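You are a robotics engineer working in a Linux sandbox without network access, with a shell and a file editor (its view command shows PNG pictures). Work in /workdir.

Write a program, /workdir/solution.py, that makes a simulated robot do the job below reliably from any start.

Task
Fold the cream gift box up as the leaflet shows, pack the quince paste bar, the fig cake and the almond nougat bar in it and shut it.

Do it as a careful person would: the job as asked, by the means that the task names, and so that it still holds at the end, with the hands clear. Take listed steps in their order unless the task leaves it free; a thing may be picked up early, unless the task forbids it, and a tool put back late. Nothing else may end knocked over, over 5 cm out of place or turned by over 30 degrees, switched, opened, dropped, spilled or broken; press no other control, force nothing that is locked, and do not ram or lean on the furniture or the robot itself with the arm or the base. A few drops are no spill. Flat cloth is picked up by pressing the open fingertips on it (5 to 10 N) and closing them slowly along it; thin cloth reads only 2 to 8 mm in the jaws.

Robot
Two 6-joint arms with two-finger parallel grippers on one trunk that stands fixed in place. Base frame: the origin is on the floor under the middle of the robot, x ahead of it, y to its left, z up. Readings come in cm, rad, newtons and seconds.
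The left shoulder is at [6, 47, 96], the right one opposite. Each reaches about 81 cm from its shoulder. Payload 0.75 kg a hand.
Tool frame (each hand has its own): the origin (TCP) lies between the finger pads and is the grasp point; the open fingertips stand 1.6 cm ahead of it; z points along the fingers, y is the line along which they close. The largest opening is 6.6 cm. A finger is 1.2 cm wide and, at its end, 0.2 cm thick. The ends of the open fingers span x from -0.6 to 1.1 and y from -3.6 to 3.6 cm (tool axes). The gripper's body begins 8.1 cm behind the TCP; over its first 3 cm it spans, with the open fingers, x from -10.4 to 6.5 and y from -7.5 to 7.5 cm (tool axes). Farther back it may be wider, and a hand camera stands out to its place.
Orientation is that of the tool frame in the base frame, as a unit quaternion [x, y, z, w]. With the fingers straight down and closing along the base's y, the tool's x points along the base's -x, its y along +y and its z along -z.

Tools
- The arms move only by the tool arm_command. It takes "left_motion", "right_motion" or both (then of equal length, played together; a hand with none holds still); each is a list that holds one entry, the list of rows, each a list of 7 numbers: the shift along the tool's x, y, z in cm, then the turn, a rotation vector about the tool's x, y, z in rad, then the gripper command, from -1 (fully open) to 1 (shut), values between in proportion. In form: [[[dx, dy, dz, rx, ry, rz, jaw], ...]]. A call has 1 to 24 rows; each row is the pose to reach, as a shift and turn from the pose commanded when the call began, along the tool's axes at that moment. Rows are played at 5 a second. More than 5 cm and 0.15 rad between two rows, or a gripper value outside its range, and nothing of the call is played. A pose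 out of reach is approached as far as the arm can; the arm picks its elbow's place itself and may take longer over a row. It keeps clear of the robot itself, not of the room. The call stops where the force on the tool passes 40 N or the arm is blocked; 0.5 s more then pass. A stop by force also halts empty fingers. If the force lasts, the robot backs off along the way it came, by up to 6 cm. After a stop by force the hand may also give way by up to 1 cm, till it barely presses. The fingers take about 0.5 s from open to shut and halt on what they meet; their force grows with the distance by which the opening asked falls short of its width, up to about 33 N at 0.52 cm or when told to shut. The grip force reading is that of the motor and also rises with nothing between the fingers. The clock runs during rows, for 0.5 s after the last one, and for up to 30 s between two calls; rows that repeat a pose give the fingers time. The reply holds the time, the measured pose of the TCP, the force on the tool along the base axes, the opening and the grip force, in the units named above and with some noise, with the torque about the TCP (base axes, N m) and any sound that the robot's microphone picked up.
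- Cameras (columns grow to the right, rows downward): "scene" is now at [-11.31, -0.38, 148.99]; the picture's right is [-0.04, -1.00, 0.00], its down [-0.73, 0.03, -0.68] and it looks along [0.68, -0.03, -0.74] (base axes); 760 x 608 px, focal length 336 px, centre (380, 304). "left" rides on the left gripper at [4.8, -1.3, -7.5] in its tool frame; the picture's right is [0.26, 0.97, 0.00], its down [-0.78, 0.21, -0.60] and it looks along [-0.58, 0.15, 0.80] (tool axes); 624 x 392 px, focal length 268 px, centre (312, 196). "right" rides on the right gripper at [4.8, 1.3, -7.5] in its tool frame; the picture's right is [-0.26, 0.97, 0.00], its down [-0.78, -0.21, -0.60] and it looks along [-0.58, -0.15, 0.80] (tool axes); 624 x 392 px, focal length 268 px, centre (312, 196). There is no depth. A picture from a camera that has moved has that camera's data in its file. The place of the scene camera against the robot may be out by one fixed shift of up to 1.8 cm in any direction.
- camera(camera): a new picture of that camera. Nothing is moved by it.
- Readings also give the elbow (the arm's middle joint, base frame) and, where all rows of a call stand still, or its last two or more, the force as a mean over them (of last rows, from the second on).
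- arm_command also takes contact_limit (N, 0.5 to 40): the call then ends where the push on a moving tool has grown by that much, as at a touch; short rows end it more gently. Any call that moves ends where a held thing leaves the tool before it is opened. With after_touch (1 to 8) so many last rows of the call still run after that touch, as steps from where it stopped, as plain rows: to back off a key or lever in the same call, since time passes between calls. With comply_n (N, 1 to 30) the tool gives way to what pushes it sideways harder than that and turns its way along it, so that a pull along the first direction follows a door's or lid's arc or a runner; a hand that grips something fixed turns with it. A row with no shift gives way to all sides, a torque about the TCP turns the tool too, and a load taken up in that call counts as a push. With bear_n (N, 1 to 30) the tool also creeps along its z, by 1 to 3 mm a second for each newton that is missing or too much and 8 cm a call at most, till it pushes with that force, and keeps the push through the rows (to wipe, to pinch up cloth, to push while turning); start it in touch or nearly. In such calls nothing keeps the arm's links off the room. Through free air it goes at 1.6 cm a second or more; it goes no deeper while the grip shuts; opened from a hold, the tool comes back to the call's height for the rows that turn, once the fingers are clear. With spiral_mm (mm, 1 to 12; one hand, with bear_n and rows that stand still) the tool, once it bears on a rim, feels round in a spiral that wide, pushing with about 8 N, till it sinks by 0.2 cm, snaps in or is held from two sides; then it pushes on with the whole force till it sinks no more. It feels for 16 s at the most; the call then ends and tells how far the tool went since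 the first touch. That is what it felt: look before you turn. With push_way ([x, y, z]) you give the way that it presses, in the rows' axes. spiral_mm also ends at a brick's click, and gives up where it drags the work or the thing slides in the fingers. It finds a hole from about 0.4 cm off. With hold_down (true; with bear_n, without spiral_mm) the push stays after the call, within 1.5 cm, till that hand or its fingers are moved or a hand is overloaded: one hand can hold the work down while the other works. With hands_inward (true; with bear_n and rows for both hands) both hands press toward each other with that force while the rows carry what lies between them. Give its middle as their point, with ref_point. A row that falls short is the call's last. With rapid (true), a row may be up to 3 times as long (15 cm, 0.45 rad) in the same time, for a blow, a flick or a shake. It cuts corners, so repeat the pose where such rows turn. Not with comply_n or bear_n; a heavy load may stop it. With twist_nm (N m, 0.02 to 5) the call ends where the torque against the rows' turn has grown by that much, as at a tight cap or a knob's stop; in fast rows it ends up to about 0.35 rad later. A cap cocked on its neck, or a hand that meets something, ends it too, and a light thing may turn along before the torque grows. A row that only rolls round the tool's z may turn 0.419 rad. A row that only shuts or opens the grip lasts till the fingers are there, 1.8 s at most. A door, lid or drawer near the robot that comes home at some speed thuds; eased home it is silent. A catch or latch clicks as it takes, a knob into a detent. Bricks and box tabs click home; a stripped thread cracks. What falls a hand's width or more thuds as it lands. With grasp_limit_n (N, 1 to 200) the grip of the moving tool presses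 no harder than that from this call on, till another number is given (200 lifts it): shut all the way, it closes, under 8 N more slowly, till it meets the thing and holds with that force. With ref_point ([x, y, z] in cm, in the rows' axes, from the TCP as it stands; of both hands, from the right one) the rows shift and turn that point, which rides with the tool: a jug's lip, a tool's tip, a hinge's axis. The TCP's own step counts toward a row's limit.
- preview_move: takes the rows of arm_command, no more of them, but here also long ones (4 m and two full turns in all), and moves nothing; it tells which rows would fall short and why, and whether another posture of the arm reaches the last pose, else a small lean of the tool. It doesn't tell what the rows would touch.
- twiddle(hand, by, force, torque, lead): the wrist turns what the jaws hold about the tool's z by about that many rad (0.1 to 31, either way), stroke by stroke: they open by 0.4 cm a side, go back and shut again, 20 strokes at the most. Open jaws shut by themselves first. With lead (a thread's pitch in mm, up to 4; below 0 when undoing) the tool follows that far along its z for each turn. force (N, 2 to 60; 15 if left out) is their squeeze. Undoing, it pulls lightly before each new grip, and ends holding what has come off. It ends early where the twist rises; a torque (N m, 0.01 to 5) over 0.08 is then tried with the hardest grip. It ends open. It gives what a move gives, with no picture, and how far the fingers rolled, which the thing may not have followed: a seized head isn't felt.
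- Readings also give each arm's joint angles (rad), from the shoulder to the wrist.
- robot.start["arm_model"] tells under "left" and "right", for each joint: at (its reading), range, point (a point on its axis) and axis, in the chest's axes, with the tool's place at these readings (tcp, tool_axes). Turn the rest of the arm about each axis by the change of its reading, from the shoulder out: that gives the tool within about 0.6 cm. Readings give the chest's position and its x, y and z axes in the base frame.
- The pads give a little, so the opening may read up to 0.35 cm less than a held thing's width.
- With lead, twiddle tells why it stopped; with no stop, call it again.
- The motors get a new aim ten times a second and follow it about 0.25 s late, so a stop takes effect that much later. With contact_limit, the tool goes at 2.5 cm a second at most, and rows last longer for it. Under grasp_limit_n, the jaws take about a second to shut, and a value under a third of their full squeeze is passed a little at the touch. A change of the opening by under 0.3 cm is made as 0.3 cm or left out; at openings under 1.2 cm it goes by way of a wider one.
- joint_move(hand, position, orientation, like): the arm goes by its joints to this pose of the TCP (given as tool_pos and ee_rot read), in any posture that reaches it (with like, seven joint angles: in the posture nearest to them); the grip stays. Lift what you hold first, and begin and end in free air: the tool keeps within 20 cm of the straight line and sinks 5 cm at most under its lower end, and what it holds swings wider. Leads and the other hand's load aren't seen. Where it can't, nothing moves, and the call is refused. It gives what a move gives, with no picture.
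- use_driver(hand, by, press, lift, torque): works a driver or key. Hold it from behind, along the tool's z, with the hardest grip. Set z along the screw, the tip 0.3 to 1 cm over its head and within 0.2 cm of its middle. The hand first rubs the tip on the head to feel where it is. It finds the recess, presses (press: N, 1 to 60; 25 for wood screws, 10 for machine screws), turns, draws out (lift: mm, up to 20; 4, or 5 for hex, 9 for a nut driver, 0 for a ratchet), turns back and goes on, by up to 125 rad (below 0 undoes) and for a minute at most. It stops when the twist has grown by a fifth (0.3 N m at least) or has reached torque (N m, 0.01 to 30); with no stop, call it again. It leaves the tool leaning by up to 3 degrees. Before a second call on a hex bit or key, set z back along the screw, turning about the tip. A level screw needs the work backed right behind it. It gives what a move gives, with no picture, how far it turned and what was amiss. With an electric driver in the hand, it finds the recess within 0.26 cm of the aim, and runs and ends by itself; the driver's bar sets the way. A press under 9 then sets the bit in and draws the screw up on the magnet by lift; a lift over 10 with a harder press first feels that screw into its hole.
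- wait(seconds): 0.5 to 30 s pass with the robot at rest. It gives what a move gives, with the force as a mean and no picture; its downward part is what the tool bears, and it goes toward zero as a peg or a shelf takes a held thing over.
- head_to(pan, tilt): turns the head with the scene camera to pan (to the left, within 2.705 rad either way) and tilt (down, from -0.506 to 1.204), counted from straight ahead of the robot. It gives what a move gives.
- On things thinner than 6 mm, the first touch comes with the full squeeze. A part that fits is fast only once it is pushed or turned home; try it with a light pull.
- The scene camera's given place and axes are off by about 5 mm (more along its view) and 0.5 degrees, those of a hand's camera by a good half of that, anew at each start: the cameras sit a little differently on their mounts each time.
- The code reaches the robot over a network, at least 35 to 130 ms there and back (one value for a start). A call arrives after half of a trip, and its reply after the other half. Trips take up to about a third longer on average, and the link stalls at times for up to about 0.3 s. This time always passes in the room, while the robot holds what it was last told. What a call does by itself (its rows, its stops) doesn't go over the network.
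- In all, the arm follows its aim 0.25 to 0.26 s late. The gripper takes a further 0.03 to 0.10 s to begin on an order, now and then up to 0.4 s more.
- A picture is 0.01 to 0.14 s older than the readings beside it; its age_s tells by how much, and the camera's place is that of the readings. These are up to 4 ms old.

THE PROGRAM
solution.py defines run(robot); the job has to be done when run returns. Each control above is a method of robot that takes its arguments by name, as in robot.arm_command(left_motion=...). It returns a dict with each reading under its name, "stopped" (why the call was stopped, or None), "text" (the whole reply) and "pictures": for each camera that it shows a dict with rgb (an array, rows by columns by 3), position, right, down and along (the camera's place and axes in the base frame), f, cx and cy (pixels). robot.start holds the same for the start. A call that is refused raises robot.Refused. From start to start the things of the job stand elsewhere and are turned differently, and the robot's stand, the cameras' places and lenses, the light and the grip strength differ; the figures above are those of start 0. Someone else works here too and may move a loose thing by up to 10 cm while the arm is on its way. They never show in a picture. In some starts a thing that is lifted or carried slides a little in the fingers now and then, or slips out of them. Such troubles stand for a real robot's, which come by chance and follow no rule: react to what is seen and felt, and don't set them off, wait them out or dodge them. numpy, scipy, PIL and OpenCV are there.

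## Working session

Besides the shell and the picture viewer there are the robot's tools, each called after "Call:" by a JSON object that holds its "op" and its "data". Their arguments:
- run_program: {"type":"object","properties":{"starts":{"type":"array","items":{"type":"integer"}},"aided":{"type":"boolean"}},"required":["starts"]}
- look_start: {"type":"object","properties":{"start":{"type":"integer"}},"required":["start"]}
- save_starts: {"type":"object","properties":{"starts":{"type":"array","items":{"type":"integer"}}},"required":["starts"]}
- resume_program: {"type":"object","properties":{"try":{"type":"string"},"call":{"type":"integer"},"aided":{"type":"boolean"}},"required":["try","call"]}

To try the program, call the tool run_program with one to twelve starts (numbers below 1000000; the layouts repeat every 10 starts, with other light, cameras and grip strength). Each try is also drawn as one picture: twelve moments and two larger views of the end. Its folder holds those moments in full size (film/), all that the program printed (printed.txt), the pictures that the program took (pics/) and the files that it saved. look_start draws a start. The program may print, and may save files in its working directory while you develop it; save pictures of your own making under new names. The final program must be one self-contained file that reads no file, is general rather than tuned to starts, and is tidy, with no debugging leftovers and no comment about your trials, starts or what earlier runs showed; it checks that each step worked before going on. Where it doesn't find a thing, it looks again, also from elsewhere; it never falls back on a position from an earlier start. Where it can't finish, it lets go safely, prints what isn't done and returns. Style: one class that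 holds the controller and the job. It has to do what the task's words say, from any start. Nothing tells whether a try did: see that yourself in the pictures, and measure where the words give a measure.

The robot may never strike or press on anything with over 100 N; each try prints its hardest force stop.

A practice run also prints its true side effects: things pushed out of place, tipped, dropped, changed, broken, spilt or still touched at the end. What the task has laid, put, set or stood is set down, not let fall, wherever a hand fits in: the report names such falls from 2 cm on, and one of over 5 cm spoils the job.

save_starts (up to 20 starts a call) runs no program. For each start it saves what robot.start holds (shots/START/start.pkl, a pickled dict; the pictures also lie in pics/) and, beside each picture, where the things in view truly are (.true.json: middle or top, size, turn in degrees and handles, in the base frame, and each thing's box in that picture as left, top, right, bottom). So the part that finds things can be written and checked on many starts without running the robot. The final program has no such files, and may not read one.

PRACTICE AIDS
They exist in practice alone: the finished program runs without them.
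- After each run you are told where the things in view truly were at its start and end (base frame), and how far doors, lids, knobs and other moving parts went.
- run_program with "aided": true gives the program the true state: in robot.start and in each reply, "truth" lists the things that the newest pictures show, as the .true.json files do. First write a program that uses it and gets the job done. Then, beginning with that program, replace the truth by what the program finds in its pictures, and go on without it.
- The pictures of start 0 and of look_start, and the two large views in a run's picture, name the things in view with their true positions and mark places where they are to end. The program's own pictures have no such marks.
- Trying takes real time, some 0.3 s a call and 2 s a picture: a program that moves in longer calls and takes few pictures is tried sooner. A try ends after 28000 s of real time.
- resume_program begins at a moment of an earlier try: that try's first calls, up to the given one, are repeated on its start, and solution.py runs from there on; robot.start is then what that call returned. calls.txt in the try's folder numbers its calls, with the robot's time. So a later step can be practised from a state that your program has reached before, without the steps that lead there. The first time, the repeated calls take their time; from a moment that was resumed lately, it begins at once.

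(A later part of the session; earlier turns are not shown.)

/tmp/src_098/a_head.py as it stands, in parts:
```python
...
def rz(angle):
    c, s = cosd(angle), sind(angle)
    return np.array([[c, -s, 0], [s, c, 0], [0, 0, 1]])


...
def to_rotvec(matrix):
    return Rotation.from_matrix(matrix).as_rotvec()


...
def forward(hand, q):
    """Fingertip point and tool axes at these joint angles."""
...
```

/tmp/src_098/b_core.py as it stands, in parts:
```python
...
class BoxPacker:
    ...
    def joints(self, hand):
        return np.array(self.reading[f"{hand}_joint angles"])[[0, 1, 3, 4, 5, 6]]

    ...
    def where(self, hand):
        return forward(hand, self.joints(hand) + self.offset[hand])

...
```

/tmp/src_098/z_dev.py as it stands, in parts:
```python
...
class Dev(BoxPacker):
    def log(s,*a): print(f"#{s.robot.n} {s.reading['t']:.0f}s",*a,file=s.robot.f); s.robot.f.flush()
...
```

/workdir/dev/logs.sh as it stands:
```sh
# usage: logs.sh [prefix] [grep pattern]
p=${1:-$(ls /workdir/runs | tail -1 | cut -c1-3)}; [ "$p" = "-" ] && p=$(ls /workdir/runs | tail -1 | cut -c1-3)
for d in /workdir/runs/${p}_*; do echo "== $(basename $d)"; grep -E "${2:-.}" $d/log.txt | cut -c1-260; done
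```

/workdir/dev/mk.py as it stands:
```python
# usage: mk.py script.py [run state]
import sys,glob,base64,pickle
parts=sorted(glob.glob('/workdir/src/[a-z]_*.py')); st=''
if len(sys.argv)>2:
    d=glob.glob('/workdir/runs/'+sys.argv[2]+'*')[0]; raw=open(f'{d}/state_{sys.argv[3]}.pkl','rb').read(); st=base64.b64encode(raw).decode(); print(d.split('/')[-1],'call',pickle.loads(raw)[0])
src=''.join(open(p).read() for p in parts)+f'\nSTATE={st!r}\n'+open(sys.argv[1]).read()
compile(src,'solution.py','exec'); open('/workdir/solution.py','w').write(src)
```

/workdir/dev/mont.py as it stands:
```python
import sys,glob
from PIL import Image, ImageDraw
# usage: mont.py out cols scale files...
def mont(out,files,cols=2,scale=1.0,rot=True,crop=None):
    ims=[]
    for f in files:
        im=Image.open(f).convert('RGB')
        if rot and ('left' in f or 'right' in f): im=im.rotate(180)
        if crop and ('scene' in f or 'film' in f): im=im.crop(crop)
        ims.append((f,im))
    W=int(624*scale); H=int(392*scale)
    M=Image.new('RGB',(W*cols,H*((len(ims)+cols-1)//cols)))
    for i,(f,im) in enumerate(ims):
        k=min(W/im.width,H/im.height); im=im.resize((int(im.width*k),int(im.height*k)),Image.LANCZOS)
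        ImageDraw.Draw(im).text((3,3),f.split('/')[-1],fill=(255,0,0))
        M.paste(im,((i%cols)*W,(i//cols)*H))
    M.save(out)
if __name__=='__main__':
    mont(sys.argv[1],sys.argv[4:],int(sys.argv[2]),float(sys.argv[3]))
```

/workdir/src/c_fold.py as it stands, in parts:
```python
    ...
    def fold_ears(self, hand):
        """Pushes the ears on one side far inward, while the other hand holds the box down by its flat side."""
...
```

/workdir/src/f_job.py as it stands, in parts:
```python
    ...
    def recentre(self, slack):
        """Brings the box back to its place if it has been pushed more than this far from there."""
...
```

Call:
{"op": "resume_program", "data": {"try": "101_start68", "call": 203, "aided": true}}

```text
start 68: the program ran to its end; ended at 411 s after 60 calls; force stops 0; side effects: none; picture: runs/105_start68/film.png
truly, at the start (base frame, cm): cream gift box middle [35.8, -1.9, 74.1], turned -126.0 degrees; quince paste bar middle [28.2, 29.0, 75.0], turned -36.0 degrees; cream gift box inside top [36.2, -2.1, 74.3], turned -126.0 degrees; fig cake middle [62.7, 31.8, 75.0], turned -33.0 degrees; almond nougat bar middle [37.6, -28.0, 75.0], turned 18.0 degrees; cream gift box left front ear middle [36.4, 13.1, 74.1], turned to -0.0 degrees (shut 90.0, open 0.0); cream gift box left inner wall middle [46.9, 13.5, 74.1], turned to 0.0 degrees (shut 90.0, open 0.0); cream gift box left wall top middle [45.2, 11.1, 74.1], turned to 0.0 degrees (shut 90.0, open 0.0); cream gift box left outer wall middle [43.4, 8.7, 74.1], turned to -0.0 degrees (shut 90.0, open 0.0); cream gift box right outer wall middle [28.3, -12.4, 74.1], turned to -0.0 degrees (shut 90.0, open 0.0); cream gift box right back ear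 middle [35.2, -16.9, 74.1], turned to 0.0 degrees (shut 90.0, open 0.0); cream gift box front wall middle [29.0, 3.0, 74.1], turned to 0.0 degrees (shut 90.0, open 0.0); cream gift box right wall top middle [26.5, -14.9, 74.1], turned to 0.0 degrees (shut 90.0, open 0.0); cream gift box left back ear middle [49.9, 3.4, 74.1], turned to 0.0 degrees (shut 90.0, open 0.0); cream gift box right inner wall middle [24.8, -17.2, 74.1], turned to 0.0 degrees (shut 90.0, open 0.0); cream gift box back wall middle [42.7, -6.8, 74.1], turned to -0.0 degrees (shut 90.0, open 0.0)
truly, at the end (base frame, cm): cream gift box middle [37.1, -0.1, 74.2], turned -90.0 degrees; quince paste bar middle [33.5, 45.9, 75.0], turned 50.0 degrees; cream gift box inside top [37.5, -0.1, 74.3], turned -90.0 degrees; fig cake middle [55.1, 45.1, 75.0], turned -130.0 degrees; almond nougat bar middle [37.2, -46.2, 75.0], turned -50.0 degrees; cream gift box left lid wing middle [42.4, 11.1, 85.2], turned to 0.7 degrees (shut 90.0, open 0.0); cream gift box right lid wing middle [42.6, -11.1, 85.2], turned to -0.0 degrees (shut 90.0, open 0.0); cream gift box left inner wall middle [37.0, 18.9, 74.2], turned to 0.0 degrees (shut 90.0, open 0.0); cream gift box right inner wall middle [37.2, -19.0, 74.2], turned to -0.0 degrees (shut 90.0, open 0.0); cream gift box left front ear middle [32.3, 11.1, 77.4], turned to 62.4 degrees (shut 90.0, open 0.0); cream gift box right front ear middle [32.6, -10.7, 77.5], turned to 75.6 degrees (shut 90.0, open 0.0); cream gift box left wall top middle [37.0, 15.9, 74.2], turned to 0.4 degrees (shut 90.0, open 0.0); cream gift box right wall top middle [37.2, -16.0, 74.2], turned to 0.8 degrees (shut 90.0, open 0.0); cream gift box left outer wall middle [37.0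, 12.9, 74.2], turned to -0.0 degrees (shut 90.0, open 0.0); cream gift box left back ear middle [40.4, 10.5, 76.7], turned to 77.6 degrees (shut 90.0, open 0.0); cream gift box right outer wall middle [37.2, -13.1, 74.2], turned to 0.0 degrees (shut 90.0, open 0.0)
truly, parts that move: cream gift box left front ear turns from 90 (shut) to 0 (open) degrees: -0 at the start, -1.2 to 121.4 on the way, 62.4 at the end; cream gift box left inner wall turns from 90 (shut) to 0 (open) degrees: 0 at the start, 0 to 0 on the way, 0 at the end; cream gift box left wall top turns from 90 (shut) to 0 (open) degrees: 0 at the start, 0 to 0.4 on the way, 0.4 at the end; cream gift box left outer wall turns from 90 (shut) to 0 (open) degrees: -0 at the start, -0 to 0.6 on the way, -0 at the end; cream gift box right outer wall turns from 90 (shut) to 0 (open) degrees: -0 at the start, -0 to 0.1 on the way, 0 at the end; cream gift box right back ear turns from 90 (shut) to 0 (open) degrees: 0 at the start, -37.8 to 158.4 on the way, 80.4 at the end; cream gift box front wall turns from 90 (shut) to 0 (open) degrees: 0 at the start, 0 to 77.3 on the way, 65.8 at the end; cream gift box right wall top turns from 90 (shut) to 0 (open) degrees: 0 at the start, 0 to 0.8 on the way, 0.8 at the end
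```

```bash
cd /workdir && sh dev/logs.sh - | cut -c1-200
```

```text
== 105_start68
#208 325s    pinched 0.19 front:76 box [34.6, -0.8, 74.4] -86.0 tilt 2 F [-4 -3  0] [-5  4 -5]
#215 331s    INSPECT at [37.4  0. ] err [0.51 0.13] 0.6 front:72/? Rfe:12/5 back:90/?
#227 353s    pushed [-0.14 -0.22  0.06] back:88 Lbe:154 box [36.9, -0.1, 74.1] -90.0 F [-4 -4  4] [ 5 -5 25]
#231 361s    pushed [-1.07  2.02  0.54] front:68 Lfe:121 box [36.9, -0.1, 74.1] -90.0 F [-6  1  8] [ 5 -4 25]
#239 370s    INSPECT at [37.6  0.2] err [0.58 0.2 ] 0.6 front:68/? Rfe:12/5 back:88/? Lbe:80/78 Lfe:62/62
#239 370s MARK folding_left_ears
#251 394s    pushed [ 0.07 -0.   -0.04] back:89 Rbe:158 box [37.1, 0.0, 74.1] -90.0 F [-3 -3 25] [ 4 -5  4]
#255 402s    pushed [ 0.37  0.32 -0.01] front:66 Rfe:150 box [37.1, 0.0, 74.1] -90.0 F [-3 -4 24] [0 3 2]
#263 411s    INSPECT at [37.6  0.1] err [0.51 0.2 ] 0.6 front:67/? Rfe:73/76 back:88/? Rbe:80/?
#263 411s MARK folding_right_ears
```

```bash
cd /workdir && cat > dev/w3.py <<'E'
def script(b):
    b.ready=True; n0=b.note
    class Stop(Exception): pass
    def note(tag,*a,**k):
        n0(tag,*a,cams=('scene','left','right')); h='left'; B=rz(-b.yaw); t,R=b.where(h); g,G=forward(h,b.goal[h])
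        b.log('        goal',B@(g-b.origin),'err',B@(t-g),'rot',np.round(B@np.degrees(to_rotvec(R@G.T)),1),'T',b.reading['left_torque'],'dq',np.round(b.joints(h)+b.offset[h]-b.goal[h],3).tolist(),'q',b.goal[h].round(2))
        if 'left front ear' in a: raise Stop
    b.note=note; b.recentre(1.5); b.fold_ears('left')
E
python3 dev/mk.py dev/w3.py 101_start68 folding_back_wall
```

```text
101_start68 call 203
```

Call:
{"op": "resume_program", "data": {"try": "101_start68", "call": 203, "aided": true}}

```text
start 68: the program ran to its end; ended at 361 s after 34 calls; force stops 0; side effects: gift left front ear is still touched; gift right side is still touched; gift left dust is still touched; picture: runs/106_start68/film.png
truly, at the start (base frame, cm): cream gift box middle [35.8, -1.9, 74.1], turned -126.0 degrees; quince paste bar middle [28.2, 29.0, 75.0], turned -36.0 degrees; cream gift box inside top [36.2, -2.1, 74.3], turned -126.0 degrees; fig cake middle [62.7, 31.8, 75.0], turned -33.0 degrees; almond nougat bar middle [37.6, -28.0, 75.0], turned 18.0 degrees; cream gift box left front ear middle [36.4, 13.1, 74.1], turned to -0.0 degrees (shut 90.0, open 0.0); cream gift box left inner wall middle [46.9, 13.5, 74.1], turned to 0.0 degrees (shut 90.0, open 0.0); cream gift box left wall top middle [45.2, 11.1, 74.1], turned to 0.0 degrees (shut 90.0, open 0.0); cream gift box left outer wall middle [43.4, 8.7, 74.1], turned to -0.0 degrees (shut 90.0, open 0.0); cream gift box right outer wall middle [28.3, -12.4, 74.1], turned to -0.0 degrees (shut 90.0, open 0.0); cream gift box right back ear middle [35.2, -16.9, 74.1], turned to 0.0 degrees (shut 90.0, open 0.0); cream gift box front wall middle [29.0, 3.0, 74.1], turned to 0.0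 degrees (shut 90.0, open 0.0); cream gift box right wall top middle [26.5, -14.9, 74.1], turned to 0.0 degrees (shut 90.0, open 0.0); cream gift box left back ear middle [49.9, 3.4, 74.1], turned to 0.0 degrees (shut 90.0, open 0.0); cream gift box right inner wall middle [24.8, -17.2, 74.1], turned to 0.0 degrees (shut 90.0, open 0.0); cream gift box back wall middle [42.7, -6.8, 74.1], turned to -0.0 degrees (shut 90.0, open 0.0)
truly, at the end (base frame, cm): cream gift box middle [36.8, -0.1, 74.1], turned -90.0 degrees; quince paste bar middle [33.5, 45.9, 75.0], turned 50.0 degrees; cream gift box inside top [37.2, 0.0, 74.3], turned -90.0 degrees; almond nougat bar middle [37.2, -46.2, 75.0], turned -50.0 degrees; cream gift box right wall top middle [37.0, -16.0, 74.1], turned to 0.8 degrees (shut 90.0, open 0.0); cream gift box left front ear middle [32.0, 8.5, 77.3], turned to 123.1 degrees (shut 90.0, open 0.0); cream gift box right outer wall middle [36.9, -13.1, 74.1], turned to -0.0 degrees (shut 90.0, open 0.0); cream gift box right inner wall middle [37.0, -19.0, 74.2], turned to -0.0 degrees (shut 90.0, open 0.0); cream gift box left outer wall middle [36.7, 12.9, 74.2], turned to 0.0 degrees (shut 90.0, open 0.0); cream gift box left back ear middle [40.1, 10.5, 76.8], turned to 77.9 degrees (shut 90.0, open 0.0); cream gift box right front ear middle [30.4, -12.6, 76.6], turned to 4.9 degrees (shut 90.0, open 0.0); cream gift box right back ear middle [44.3, -12.0, 76.6], turned to -37.5 degrees (shut 90.0, open 0.0); cream gift box left wall top middle [36.7, 15.9, 74.2], turned to 0.0 degrees (shut 90.0, open 0.0); cream gift box front wall middle [30.1, -0.1, 76.6], turned to 67.4 degrees (shut 90.0, open 0.0); cream gift box left inner wall middle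 [36.7, 18.9, 74.2], turned to 0.0 degrees (shut 90.0, open 0.0); cream gift box left lid wing middle [42.3, 11.1, 85.2], turned to 0.4 degrees (shut 90.0, open 0.0)
truly, parts that move: cream gift box left front ear turns from 90 (shut) to 0 (open) degrees: -0 at the start, -1.2 to 123.1 on the way, 123.1 at the end; cream gift box left inner wall turns from 90 (shut) to 0 (open) degrees: 0 at the start, 0 to 0 on the way, 0 at the end; cream gift box left wall top turns from 90 (shut) to 0 (open) degrees: 0 at the start, 0 to 0 on the way, 0 at the end; cream gift box left outer wall turns from 90 (shut) to 0 (open) degrees: -0 at the start, -0.1 to 0.7 on the way, 0 at the end; cream gift box right outer wall turns from 90 (shut) to 0 (open) degrees: -0 at the start, -0.1 to 0.1 on the way, -0 at the end; cream gift box right back ear turns from 90 (shut) to 0 (open) degrees: 0 at the start, -37.8 to 0 on the way, -37.5 at the end; cream gift box front wall turns from 90 (shut) to 0 (open) degrees: 0 at the start, 0 to 77.7 on the way, 67.4 at the end; cream gift box right wall top turns from 90 (shut) to 0 (open) degrees: 0 at the start, 0 to 0.8 on the way, 0.8 at the end
```

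```bash
cd /workdir && sh dev/logs.sh - '#' | cut -c1-240; python3 dev/mont.py v/m2.png 2 1.0 $(ls runs/106_start68/pics/*.png | tail -2)
```

```text
== 106_start68
#210 325s    pinched 0.19 front:76 box [34.5, -0.8, 74.4] -86.0 tilt 2 F [-4 -3  0] [-5  4 -5]
#210 325s         goal [-21.78  -1.34  15.  ] err [-0.06  0.06 -0.12] rot [ 0.3 -0.1 -0.1] T [-0.1, -0.1, 0.02] dq [-0.0, -0.001, 0.006, -0.003, -0.01, -0.001] q [ 0.74  0.13  1.95  0.07  1.01 -0.83]
#217 331s    INSPECT at [37.3  0. ] err [0.46 0.12] -0.3 front:72/? Rfe:12/5 back:89/?
#231 353s    pushed [-0.17 -0.24  0.08] back:89 Lbe:153 box [36.8, -0.1, 74.2] -90.0 F [-5 -5  4] [ 7 -6 26]
#231 353s         goal [-6.57  3.85  1.52] err [-0.17 -0.24  0.08] rot [-0.1  0.4 -0.6] T [-0.25, 0.01, -0.03] dq [-0.002, -0.008, 0.007, -0.022, -0.003, 0.011] q [ 0.68  0.71  1.96  2.27  0.62 -2.63]
#237 361s    pushed [-1.02  1.91  0.64] front:67 Lfe:123 box [36.8, -0.1, 74.1] -90.0 F [-5  2  7] [ 6 -6 25]
#237 361s         goal [-7.12 -4.58  1.95] err [-1.02  1.91  0.64] rot [ 1.3 -0.8  1.9] T [-0.59, -0.42, 0.38] dq [-0.045, -0.013, 0.001, 0.001, 0.005, -0.018] q [ 0.65  0.7   1.98  1.7   0.83 -1.97]
#237 361s FAILED t):
```

View /workdir/v/m2.png

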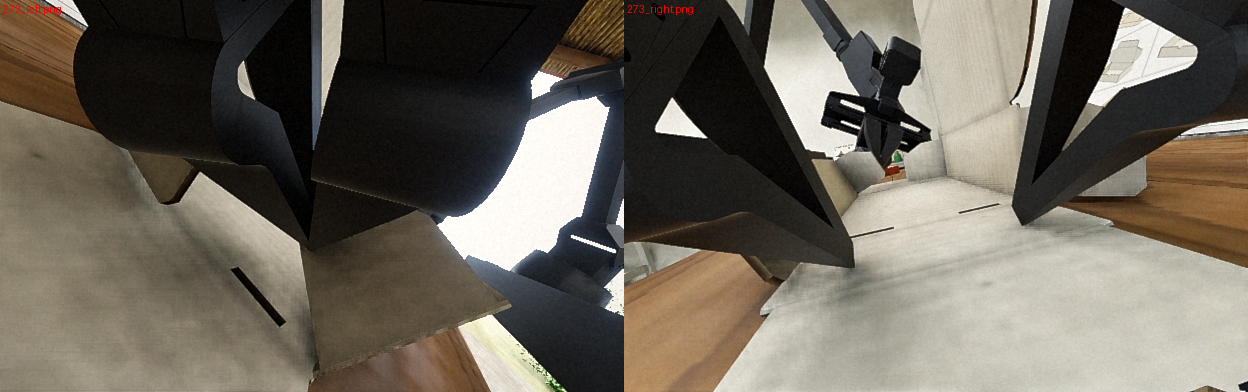

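```bash
cd /workdir && ls && wc -l src/*.py && cat src/c_fold.py
```

```text
dev
pics
runs
shots
solution.py
src
start0
v
  389 src/a_head.py
  441 src/b_core.py
  413 src/c_fold.py
  180 src/d_pack.py
  138 src/e_shut.py
   75 src/f_job.py
  109 src/z_dev.py
 1745 total

    # ----------------------------------------------------------------------------------- folding

    def box_camera(self, view):
        return self.in_box_frame(self.camera_pose(view), self.origin, self.yaw)

    def in_place(self):
        """Whether the scene camera shows the box, and not the bare table, where the box is thought to be."""
        view = self.take("scene")
        inside = cv2.erode(silhouette(view, self.box_camera(view), self.folds), np.ones((5, 5), np.uint8))
        bare, card = ((view[key] * inside).sum() for key in ("wood", "card"))
        self.bare = bare / (bare + card + 1)
        return bare < 0.12 * (bare + card) + 40

    def confirm(self):
        if not self.in_place():
            raise RuntimeError("the box has moved")

    def locate(self, view):
        """Finds the box in the scene camera after it may have been pushed some way from where it was."""
        camera, margin, best = self.camera_pose(view), 60, None
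        for turn in range(-45, 46, 3):
            mask = silhouette(view, self.in_box_frame(camera, self.origin, self.yaw + turn), self.folds)
            grown = cv2.dilate(mask, np.ones((7, 7), np.uint8))
            x, y, w, h = cv2.boundingRect(grown)
            shape = np.float32(grown)[y:y + h, x:x + w] - 2 * mask[y:y + h, x:x + w]
            wood = np.pad(view["wood"], margin)[y:y + h + 2 * margin, x:x + w + 2 * margin]
            _, score, _, corner = cv2.minMaxLoc(cv2.matchTemplate(wood, shape, cv2.TM_CCORR))
            if best is None or score > best[0]:
                best = (score, turn, np.array(corner) - margin)
        pixel = project(view, camera, self.origin) + best[2]
        self.origin, self.yaw = on_plane(view, camera, pixel, self.origin[2]), self.yaw + best[1]
        self.track([view], reaches=(5, 4, 3, 2))

    def evidence(self, view):
        """For each pixel, how much it speaks for the box being there, and the picture's slopes off the table's edges."""
        pixels = np.dstack(np.mgrid[:view["card"].shape[0], :view["card"].shape[1]][::-1])
        points = on_plane(view, self.camera_pose(view), pixels, self.origin[2])[..., :2]
        corners = self.table[:, 0]
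        inside = np.inf
        for a, b in zip(corners, np.roll(corners, -1, 0)):
            inward = unit((b - a)[::-1] * [-1, 1])
            inside = np.minimum(inside, (points - a) @ inward * np.sign((corners.mean(0) - a) @ inward))
        sign = view["card"] * (inside > 1.5) * (points[..., 0] < self.far - 1) - view["wood"]
        slopes = [gaussian_filter(np.log(view["blue"] + 20), 1.0, order=order) * (abs(inside) > 2) for order in ((0, 1), (1, 0))]
        return sign * (0.25 if view["camera"] in HANDS else 1.0), slopes

    def measure(self, views, names, loose=()):
        """Finds in these views where the box is and how far the named creases, and the loose ones, are folded."""
        def support(trial):
            folds = {**self.folds, **trial}
            return sum((silhouette(view, pose, folds) * sign).sum() + 6 * edge_support(view, slopes, pose, folds, trial)
                       for view, pose, (sign, slopes) in zip(views, poses, signs)) - 0.5 * sum(
                           abs(fold - expected.get(name, 0)) for name, fold in trial.items())

        signs, expected = [self.evidence(view) for view in views], dict(self.folds)
        free = [name for name in loose if name in self.folds and name not in names] + list(names)
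        for groups, step in (([[name] for name in free if name not in names] + [names], 6), ([[name] for name in free], 3)):
            self.locate(views[0])
            poses = [self.box_camera(view) for view in views]
            for group in groups:
                trials = itertools.product(*(np.arange(*FOLD_RANGES.get(name.split()[-1], (0.0, 103)), step) for name in group))
                self.folds.update(max((dict(zip(group, trial)) for trial in trials), key=support))
        self.track(views, free, reaches=(5, 3, 2))
        return min(self.folds[name] for name in names)

    def inspect(self, *names):
        """Takes the hands aside and measures the box with all three cameras; returns the least fold of these creases."""
        self.arrive({hand: self.pose(hand, ASIDE, lean(0, 85), OPEN) for hand in HANDS})
        views = [self.take(camera) for camera in ("scene", *HANDS)]
        self.keep(views, names)
        return self.measure(views, names, ("lid",) if self.latched else ("front", "back", "lid"))

    def withdraw(self, hand, *steps):
        """Takes the hand away by these steps in the box frame, without turning it."""
        tip = forward(hand, self.goal[hand])[0]
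        ways = np.cumsum([(0, 0, 0), *steps], 0) * [HANDS[hand], 1, 1] @ rz(self.yaw).T
        self.move(hand, *[(tip + way, None, None, np.zeros(3)) for way in ways], step=2.5)

    def arrive(self, targets):
        """Takes hands to these waypoints; one that has to turn far does so out at the side of the box."""
        aside = {}
        for hand, (tip, axes, jaw, _) in targets.items():
            if abs(inverse(hand, tip, axes) - self.goal[hand])[3:].max() > 0.7:
                aside[hand] = (self.pose(hand, ASIDE, np.eye(3))[0], axes, jaw)
        if aside:
            self.move_both({hand: [(target[0],)] for hand, target in aside.items()}, step=4.0)
            self.fly(aside)
        self.fly(targets)

    def hold_down(self, hand, u, v, axes, jaw=0.0, above=8.0):
        """Presses the fingertips on a flat part of the box."""
        def at(z, force=0.0):
            return self.pose(hand, np.array([u, v, CARD + 0.5 * abs(axes[2, 0]) + z]), axes, jaw, push=-force * UP)
        self.arrive({hand: at(above)})
        self.confirm()
        self.touch(hand, at(1.0), step=2.0, settle=True)
        self.touch(hand, at(0), at(0, HOLD_FORCE), step=0.5)

    def work(self, hand, waypoints, step, share=0.7):
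        """Moves one hand while the other holds the box down and takes this share of the push."""
        holder, rows = OTHER[hand], self.rows(hand, waypoints, step)
        brace = [(self.goal[holder], self.jaw[holder], self.push[holder] * UP - share * push * [1, 1, 0])
                 for _, _, push in rows]
        if not self.play({hand: rows, holder: brace}):
            raise RuntimeError(f"the {hand} hand was stopped")

    def follow(self, hand, waypoints, gain=2.0):
        """Like work, but halts at each waypoint and adds to the push what it takes to keep the soft arm on its way."""
        extra = np.zeros(3)
        for tip, axes, jaw, push in waypoints:
            self.work(hand, [(tip, axes, jaw, push + extra)], 0.7)
            extra = np.clip(extra + gain * (tip - self.where(hand)[0]), -6, 6)

    def prise(self, hand, edge, outward, axes, radius, angle, force):
        """Lifts a flap off the table by the friction of one fingertip, pressed hard against its edge."""
        way = rz(outward) @ [1, 0, 0]

        def at(out, up, push=(0, 0, 0)):
            point = np.array([*edge, 0.2 * np.hypot(*axes[:2, 2])]) + out * way + up * UP
            return self.pose(hand, point, axes, OPEN, way, push)

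        def arc(a, push):
            return at(radius * (cosd(a) - 1), radius * sind(a), -push * (cosd(a) * way + sind(a) * UP))

        self.arrive({hand: at(0.9, 4)})
        self.track([self.take(hand)], reaches=(8, 5, 3, 2), slack=0.3)
        self.move(hand, at(0.85, 0.8), step=1.5, settle=True)
        self.work(hand, [at(0.8, 0), at(0.8, 0, -4 * UP), at(0, 0, -4 * UP)]
                  + [at(0, 0, -4 * UP - force * part * way) for part in (0.2, 0.4, 0.6, 0.8, 1)], 0.25)
        self.work(hand, [at(0, 0, -2 * UP - force * way)] + [arc(a, force) for a in np.linspace(0, angle, 5)], 0.3)
        self.work(hand, [arc(angle, 0), at(1.5, radius * sind(angle))], 1.0)

    def raise_front(self):
        """Prises up the right front ear, slips a finger under it to the front wall and lifts that."""
        axes = lean(-20, 30, 90)

        def at(u, fold, radius=4.6, inward=0.0, force=0.0):
            point = [u, -HALF_DEPTH, 0.15] + rx(-fold) @ [0, -radius, -0.55 * sind(fold)]
            return self.pose("right", point, axes, OPEN, -UP, force * rx(-fold) @ UP - [inward, 0, 0])

        self.hold_down("left", -3.0, -4.9, lean(22, 50))
        self.prise("right", (15.5, -7.9), 0, lean(0, 78, 90), 5.5, 30, 14)
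        self.note("prised", "right front ear", cams=["right"])
        self.arrive({"right": self.pose("right", np.array([17.0, -9.7, 3]), axes, OPEN, -UP)})
        self.move("right", at(16.5, 12, 4.2), settle=True)
        self.work("right", [at(16.2, 0, 4.2), at(10.5, 0), at(10.3, 0, inward=4)], 0.5)
        self.work("right", [at(10.0, 8, inward=7, force=8), at(9.2, 14, inward=7, force=9), at(8.5, 22, inward=6, force=9)], 0.3)
        self.note("under", "front", "right front ear", cams=["right"])
        self.work("right", [at(8.2, fold, inward=2, force=9) for fold in range(30, 61, 10)], 0.8)
        self.note("60", "front", "right front ear", cams=["right"])
        self.work("right", [at(8.2, fold, inward=2, force=9) for fold in range(70, 91, 10)], 0.8)
        self.note("pushed", "front", "right front ear", cams=["right"])
        self.work("right", [at(8.2, 65), at(8.2, 35), at(8.2, 20), at(17, 20)], 2.0)
        self.folds.update({"front": 42.0, "right front ear": 12.0})
        self.withdraw("left", (2, 2, 9), (18, 0, 2))
        self.withdraw("right", (4, 0, 8))

    def on_front(self, hand, fold, jaw, radius=2.9, shift=(0, 0, 0), force=0.0, roll=0.0):
        """The waypoint with the jaws astride the front wall; roll tips the box about its side that is nearer to the hand."""
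        pivot = np.array([10.3, 0, 0])
        point = np.add([5.8, -HALF_DEPTH, CARD / 2], shift) + rx(-fold) @ [0, -radius, 0]
        return self.pose(hand, pivot + ry(roll) @ (point - pivot), ry(roll) @ rx(90 - fold) @ ry(20) @ lean(-90, 90, -90),
                         jaw, push=-force * UP)

    def check_pinch(self, hand, layers=1):
        if self.width(hand) < (layers - 0.75) * CARD:
            raise RuntimeError(f"the {hand} hand has missed the card")

    def pinch_front(self, hand, aside=0.0):
        """Takes the box by its front wall and sets it in its place, or so far to the left; returns the wall's fold."""
        fold = max(self.folds["front"], 78)
        shift = (0, -3.0 * sind(max(70 - self.folds["front"], 0)), 0)
        jaw, deep = (4.0, 2.8) if self.latched else (5.6, 2.0)
        self.arrive({hand: self.on_front(hand, fold, jaw, 9.0, shift)})
        self.confirm()
        self.touch(hand, self.on_front(hand, fold, jaw, deep, shift), step=1.5)
        self.move(hand, self.on_front(hand, fold, 0.0, deep + 0.4, shift), self.on_front(hand, fold, 0.0, 2.9, shift), hold=2)
        self.note("pinched %.2f" % self.width(hand), "front")
        self.check_pinch(hand)
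        self.origin, self.yaw = self.work_place()
        self.origin[1] += aside
        self.touch(hand, self.on_front(hand, fold, 0.0), step=1.0)
        return fold

    def release_front(self, hand, fold):
        self.move(hand, self.on_front(hand, fold, 0.0), step=1.5)
        self.move(hand, *[self.on_front(hand, fold, 4.0, radius) for radius in (2.9, 2.9, 9.0)])

    def slide_box(self, hand, aside=0.0):
        """Brings the box to its place, or so far to the left of it."""
        if self.latched:
            self.inspect("lid")
        self.release_front(hand, self.pinch_front(hand, aside))
        self.inspect("lid" if self.latched else "front")

    def fold_front(self):
        """Bends the front wall far over the floor, so that it springs back to nearly upright."""
        self.move("right", *[self.on_front("right", fold, 0.0, force=4)
                             for fold in np.linspace(self.pinch_front("right"), 140, 7)], hold=1)
        self.note("turned", "front")
        self.move("right", *[self.on_front("right", fold, 0.0) for fold in range(124, 73, -10)])
        self.release_front("right", 76)
        self.folds["front"] = 72.0
        self.note("rest", "front")

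    def raise_back(self):
        """Lifts the box by its front wall to get the jaws round a wing of the lid, and swings the back wall up by that.

        The wing is bent straight again at the top, or the side wall would catch on it.
        """
        def on_wing(fold, jaw, force=0.0, back=0.0):
            normal, bend = rx(fold) @ UP, np.interp(fold, (15, 60), (35, 18)) - back
            point = rx(fold) @ ([9.2, 11.8, 0] + ry(-bend) @ [0.4, 0, 0]) + [0, HALF_DEPTH, 0]
            axes = rx(min(fold, 85)) @ ry(-bend) @ lean(np.interp(fold, (15, 70), (0, 18)), 0, 90)
            return self.pose("left", point, axes, jaw, -normal, force * normal)

        def under(u, z):
            return self.pose("left", np.array([u, 17.5, z]), lean(0, 35, 90), 5.6, -UP)

        self.pinch_front("right")
        self.move("right", self.on_front("right", 78, 0.0, shift=9 * UP), step=2.0)
        self.arrive({"left": under(17.5, 3.5)})
        self.check_pinch("right")
        self.move("left", under(16.5, 0.5), under(9.8, 0.5), step=1.5)
        self.note("under", "front", "back", "left wing")
        self.move("right", self.on_front("right", 82, 0.0), step=1.5)
        self.move("left", under(9.8, 1.2), on_wing(8, 0.0), hold=2)
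        self.note("pinched %.2f" % self.width("left"), "front", "back", "left wing")
        self.release_front("right", 84)
        self.check_pinch("left")
        self.folds["back"] = 8.0
        self.hold_down("right", 0, -0.5, lean(-10, 55))
        self.work("left", [on_wing(8, 1.5)] + [on_wing(fold, 2.0, force=3) for fold in range(20, 91, 10)], 1.5)
        self.note("pushed", "back", "lid", "left wing")
        self.work("left", [on_wing(85, 0.0)] * 3 + [on_wing(85, 0.0, back=back) for back in (15, 30, 44, 44, 30, 15)], 1.5)
        self.note("straight", "back", "lid", "left wing")
        self.work("left", [on_wing(fold, 3.0, back=12) for fold in range(80, 39, -10)], 2.5)
        self.folds["back"] = 44.0
        self.note("rest", "back", "lid", "left wing")
        self.withdraw("left", (9, 0, 3))
        self.withdraw("right", (0, 0, 8))

    def fold_back(self):
        """Bends the back wall far over the floor by the lid and holds it until the crease has set, so that it springs back upright.

        The floor bends its ears backward meanwhile.
        """
        def on_lid(fold, u=8.0, force=0.0):
            normal = rx(fold) @ UP
            point = rx(fold) @ [u, 11.0, -np.interp(fold, (85, 150), (0, 0.6))] + [0, HALF_DEPTH, 0]
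            slant, bend = np.interp(fold, (60, 100, 145), (16, 18, 38)), np.interp(fold, (60, 145), (10, 0))
            return self.pose("left", point, rx(min(fold, 85)) @ ry(-bend) @ lean(slant, 0, 90), OPEN, -normal, force * normal)

        start = np.clip(self.folds["back"] - 7, 32, 60)
        self.hold_down("right", 14.5, -1.5, lean(0, 45), 3.4)
        self.arrive({"left": on_lid(start, 18.0)})
        self.work("left", [on_lid(start)] + [on_lid(fold, force=3) for fold in np.linspace(start + 15, 156, 11)]
                  + [on_lid(160, force=9)] * 3, 1.5)
        self.note("pushed", "back", "lid", "left wing", "front")
        self.reading = self.robot.wait(seconds=25)
        self.work("left", [on_lid(fold) for fold in range(150, 69, -10)] + [on_lid(70, 17.5)], 2.5)
        self.folds.update({"back": 85.0, "lid": 3.0, "left back ear": -32.0, "right back ear": -32.0})
        self.note("back done", "back", "lid", "left wing", "front")
        self.withdraw("right", (0, 0, 8))

    def fold_ears(self, hand):
        """Pushes the ears on one side far inward, while the other hand holds the box down by its flat side."""
        self.hold_down(OTHER[hand], 14.0, 0.0, lean(0, 45), OPEN)
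        for wall, side, start, slants, roll in (("back", 1, -55, (8, -10, -18), 5), ("front", -1, -25, (10, 10, 10), 35)):
            def at(angle, out=0.0):
                reach = np.interp(angle, (30, 90), (3.9, 3.6 + 0.3 * side)) + out
                turn, shift = panel_frames({**self.folds, f"right {wall} ear": angle})[f"right {wall} ear"]
                point = [9.98 + reach, side * (np.interp(angle, (40, 150), (7.9, 7.1)) + out / 4), -0.15]
                return self.pose(hand, turn @ point + shift, lean(np.interp(angle, (-55, -10, 150), slants), 34, roll))
            self.arrive({hand: at(start, 4.1)})
            self.work(hand, [at(start, 0.7)] + [at(angle) for angle in range(start + 15, 156, 15)], 1.0)
            self.note("pushed %s" % (rz(-self.yaw) @ (self.where(hand)[0] - forward(hand, self.goal[hand])[0])), wall, f"{hand} {wall} ear")
            self.work(hand, [at(angle) for angle in (120, 95, 70)] + [at(50, 5.2)], 2.0)
            self.folds[f"{hand} {wall} ear"] = 75.0
        self.withdraw(OTHER[hand], (0, 0, 8))

    def on_side(self, hand, folds, elevation, jaw, finger, radius, force=0.0, drag=0.0):
        """The waypoint with one fingertip on the outside of a side's inner wall, at these folds of its three creases."""
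        turn, shift = panel_frames(dict(zip(("right outer", "right top", "right inner"), folds)))["right inner"]
        axes = rx(np.interp(elevation, (45, 62, 85), (0, 7, 21))) @ lean(0, elevation, 90)
        return self.pose(hand, turn @ [16.3 + radius, -1.4, -0.1] + shift, axes, jaw, finger * np.array([1, 0, -1]),
                         turn @ [drag, 0, force])

    def raise_side(self, hand):
        """Tips the box by its front wall to get a finger under a side, sets it down again and swings the side upright."""
        names = [f"{hand} {part}" for part in ("outer", "top", "inner", "front ear", "back ear")] + ["front", "back"]
        holder = OTHER[hand]

        def under(u, z=0.7):
            return self.pose(hand, np.array([u, -1.4, z]), lean(0, 28, 90), OPEN, -UP)

        def at(folds, radius=3.2, force=0.0):
            return self.on_side(hand, folds, 33, 2.6, 1, radius, force)

        fold = self.pinch_front(holder)
        self.move(holder, self.on_front(holder, fold, 0.0, shift=1.2 * UP, roll=5), step=1.0, settle=True)
        self.arrive({hand: under(27.0, 4.0)})
        self.check_pinch(holder)
        self.touch(hand, under(25.5), under(19.2), step=1.5)
        self.note("under", *names[:3], "front")
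        self.move(holder, *[self.on_front(holder, fold + 3, 0.0, force=force) for force in (0, HOLD_FORCE)], step=0.8)
        self.note("down", *names)
        self.work(hand, [at((outer, outer / 12, outer / 12), force=2) for outer in range(10, 91, 10)], 1.5)
        self.note("up", *names)
        self.work(hand, [at((outer, 0, 0)) for outer in (70, 50, 35)] + [at((33, 0, 0), 9.5)], 2.5)
        self.folds[f"{hand} outer"] = 43.0
        self.release_front(holder, fold)
        self.withdraw(hand, (0, 0, 6))

    def roll_side(self, hand):
        """Pushes a side upright with one finger, just above its top strip so that the strip bends first."""
        names = [f"{hand} {part}" for part in ("outer", "top", "inner")] + ["front", "back"]

        def at(folds, radius, force=0.0, drag=0.0):
            return self.on_side(hand, folds, 35, np.interp(folds[0], (17, 32), (1.0, 4.2)), -1, radius, force, drag)

        self.arrive({hand: at((9.5, 0, 0), 8.0)})
        if self.folds.get(f"{hand} inner", 0) > 30:
            self.work(hand, [at((14, 0, 0), 4.0), at((32, 0, 0), 4.0)] + [at((outer, 46, 25), 1.9) for outer in range(45, 91, 15)], 1.0)
            self.note(f"upright {self.tipbox(hand)}", *names)
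        else:
            self.work(hand, [at((17, 0, 0), 2.0), at((32, 0, 0), 2.0)] + [at((outer, 5, 5), 2.9 - outer / 53, 3) for outer in range(45, 91, 15)], 1.5)
            self.note(f"upright {self.tipbox(hand)}", *names)
            self.follow(hand, [at((90, top, 8 + top / 3), 1.2, 11, top / 6) for top in (8, 16, 26, 36, 46)], gain=4.0)
        self.work(hand, [(None, None, None, -10 * UP)], 0.3)
        self.note(f"level {self.tipbox(hand)} {np.linalg.norm(self.where(hand)[0] - forward(hand, self.goal[hand])[0]):.2f}", *names)
        if HANDS[hand] * self.in_box(hand)[0] > 10.9:
            raise RuntimeError(f"the top of the {hand} side has not bent")
        self.folds.update({f"{hand} outer": 89.0, f"{hand} top": 46.0, f"{hand} inner": 25.0,
                           f"{hand} front ear": 89.0, f"{hand} back ear": 89.0})

    def lock_side(self, hand):
        """Rolls the inner wall down over the ears, squeezes it upright and slides its tabs into their slots."""
        names = [f"{hand} {part}" for part in ("outer", "top", "inner")] + ["front", "back"]

        def at(top, inner, elevation, jaw, radius, force=0.0, drag=0.0):
            return self.on_side(hand, (90, top, inner), elevation, jaw, -1, radius, force, drag)

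        if not self.move(hand, at(66, 28, 31, 4.2, 1.0, 14, 4), at(98, 22, 29, 4.2, 1.0, 20, 16), step=0.3, hold=1):
            self.move(hand, at(98, 22, 29, 4.2, 1.0, 14, 10), step=0.3)
        self.note(f"top {self.tipbox(hand)}", *names)
        self.move(hand, at(85, 30, 40, 4.5, 1.0, 10, 6), at(85, 35, 88, 4.5, 1.3, 8, 6), step=0.5)
        self.note(f"turned {self.tipbox(hand)}", *names)
        self.move(hand, at(98, 36, 90, 4.5, 1.6, 7, 6), at(98, 44, 93, 4.5, 2.8, 4, 4),
                  at(98, 53, 97, 4.2, 4.1, 2, 3), at(98, 58, 97, 3.8, 4.1, 2), step=0.3)
        self.note("astride", *names)
        self.move(hand, at(84, 80, 97, 2.8, 4.1, 0, -2), at(68, 103, 97, 2.0, 4.1, 0, -2), step=0.3)
        self.move(hand, (*at(64, 116, 97, 1.45, 4.1)[:2], 0.0, np.zeros(3)), hold=4)
        self.note("squeezed %.2f" % self.width(hand), *names)
        if not 2 * CARD < self.width(hand) < 5 * CARD:
            raise RuntimeError(f"the {hand} side has not rolled over its ears")
        tip, axes, _, _ = at(70, 110, 92, 1.0, 3.0)
        for grip in (8, 12, 16, 16):
            self.move(hand, (tip, axes, None, np.zeros(3)), hold=3, step=0.2, grasp_limit_n=3)
            self.move(hand, (tip,), hold=3, grasp_limit_n=grip)
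            self.note("gripped %.2f %s" % (self.width(hand), self.tipbox(hand)), *names)
            self.move(hand, (tip - 0.3 * UP, None, None, -1.7 * grip * UP), hold=2, step=0.2)
            self.note("slid %.2f %s" % (self.width(hand), self.tipbox(hand)), *names)
            if self.clicks >= 2:
                break
        self.move(hand, (tip, None, 3.0, np.zeros(3)), hold=2, grasp_limit_n=200)
        self.move(hand, (tip + 5 * UP, None, 4.0), (tip + 8 * UP, None, OPEN), step=2.0)
        self.note("released", *names)

    def press_side(self, hand):
        """Lays the fingers across the top of a rolled side and presses it home."""
        names = [f"{hand} {part}" for part in ("outer", "top", "inner")] + ["front", "back"]

        def at(above, force=0.0):
            return self.pose(hand, np.array([8.6, 0.0, 5.5 + above]), lean(0, 30), 4.0, push=-force * UP)

        self.fly({hand: at(5.0)})
        self.move(hand, at(1.2), step=1.5, settle=True)
        self.move(hand, at(0), at(0, 22), step=0.4, hold=2)
        self.note(f"pressed {self.tipbox(hand)}", *names)
        self.withdraw(hand, (0, 0, 5))
        self.note("off", *names)

    def close_side(self, hand):
        """Rolls a side over the ears and latches it, while the other hand holds the box down by its upright front wall."""
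        holder, self.clicks = OTHER[hand], 0
        if self.folds[f"{hand} outer"] < 20:
            self.raise_side(hand)
        self.pinch_front(holder)
        self.move(holder, *[self.on_front(holder, 91, 0.0, force=force) for force in (0, HOLD_FORCE)], step=0.5)
        self.folds["front"] = 90.0
        self.note("held", "front", "back")
        self.track([self.take("scene"), self.take(hand)], [f"{hand} outer"], reaches=(6, 4, 3, 2), slack=0.4)
        self.report("tracked", [f"{hand} outer"])
        self.roll_side(hand)
        self.lock_side(hand)
        if self.clicks >= 2:
            self.press_side(hand)
        self.release_front(holder, 89)

    def side_latched(self, hand):
        """Whether a side stays upright by itself; one that has not latched springs back, with its creases half bent."""
        outer, top, inner = parts = [f"{hand} {part}" for part in ("outer", "top", "inner")]
        if self.clicks >= 2:
            self.folds.update(zip(parts, (90.0, 92.0, 87.0)))
            if self.inspect(outer) > 80:
                self.latched.add(hand)
                self.folds.update(zip(parts, (90.0, 92.0, 87.0)), front=88.0, back=88.0)
                return True
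        self.folds.update(zip(parts, (50.0, 15.0, 50.0)))
        self.inspect(outer, inner)
        return False
```

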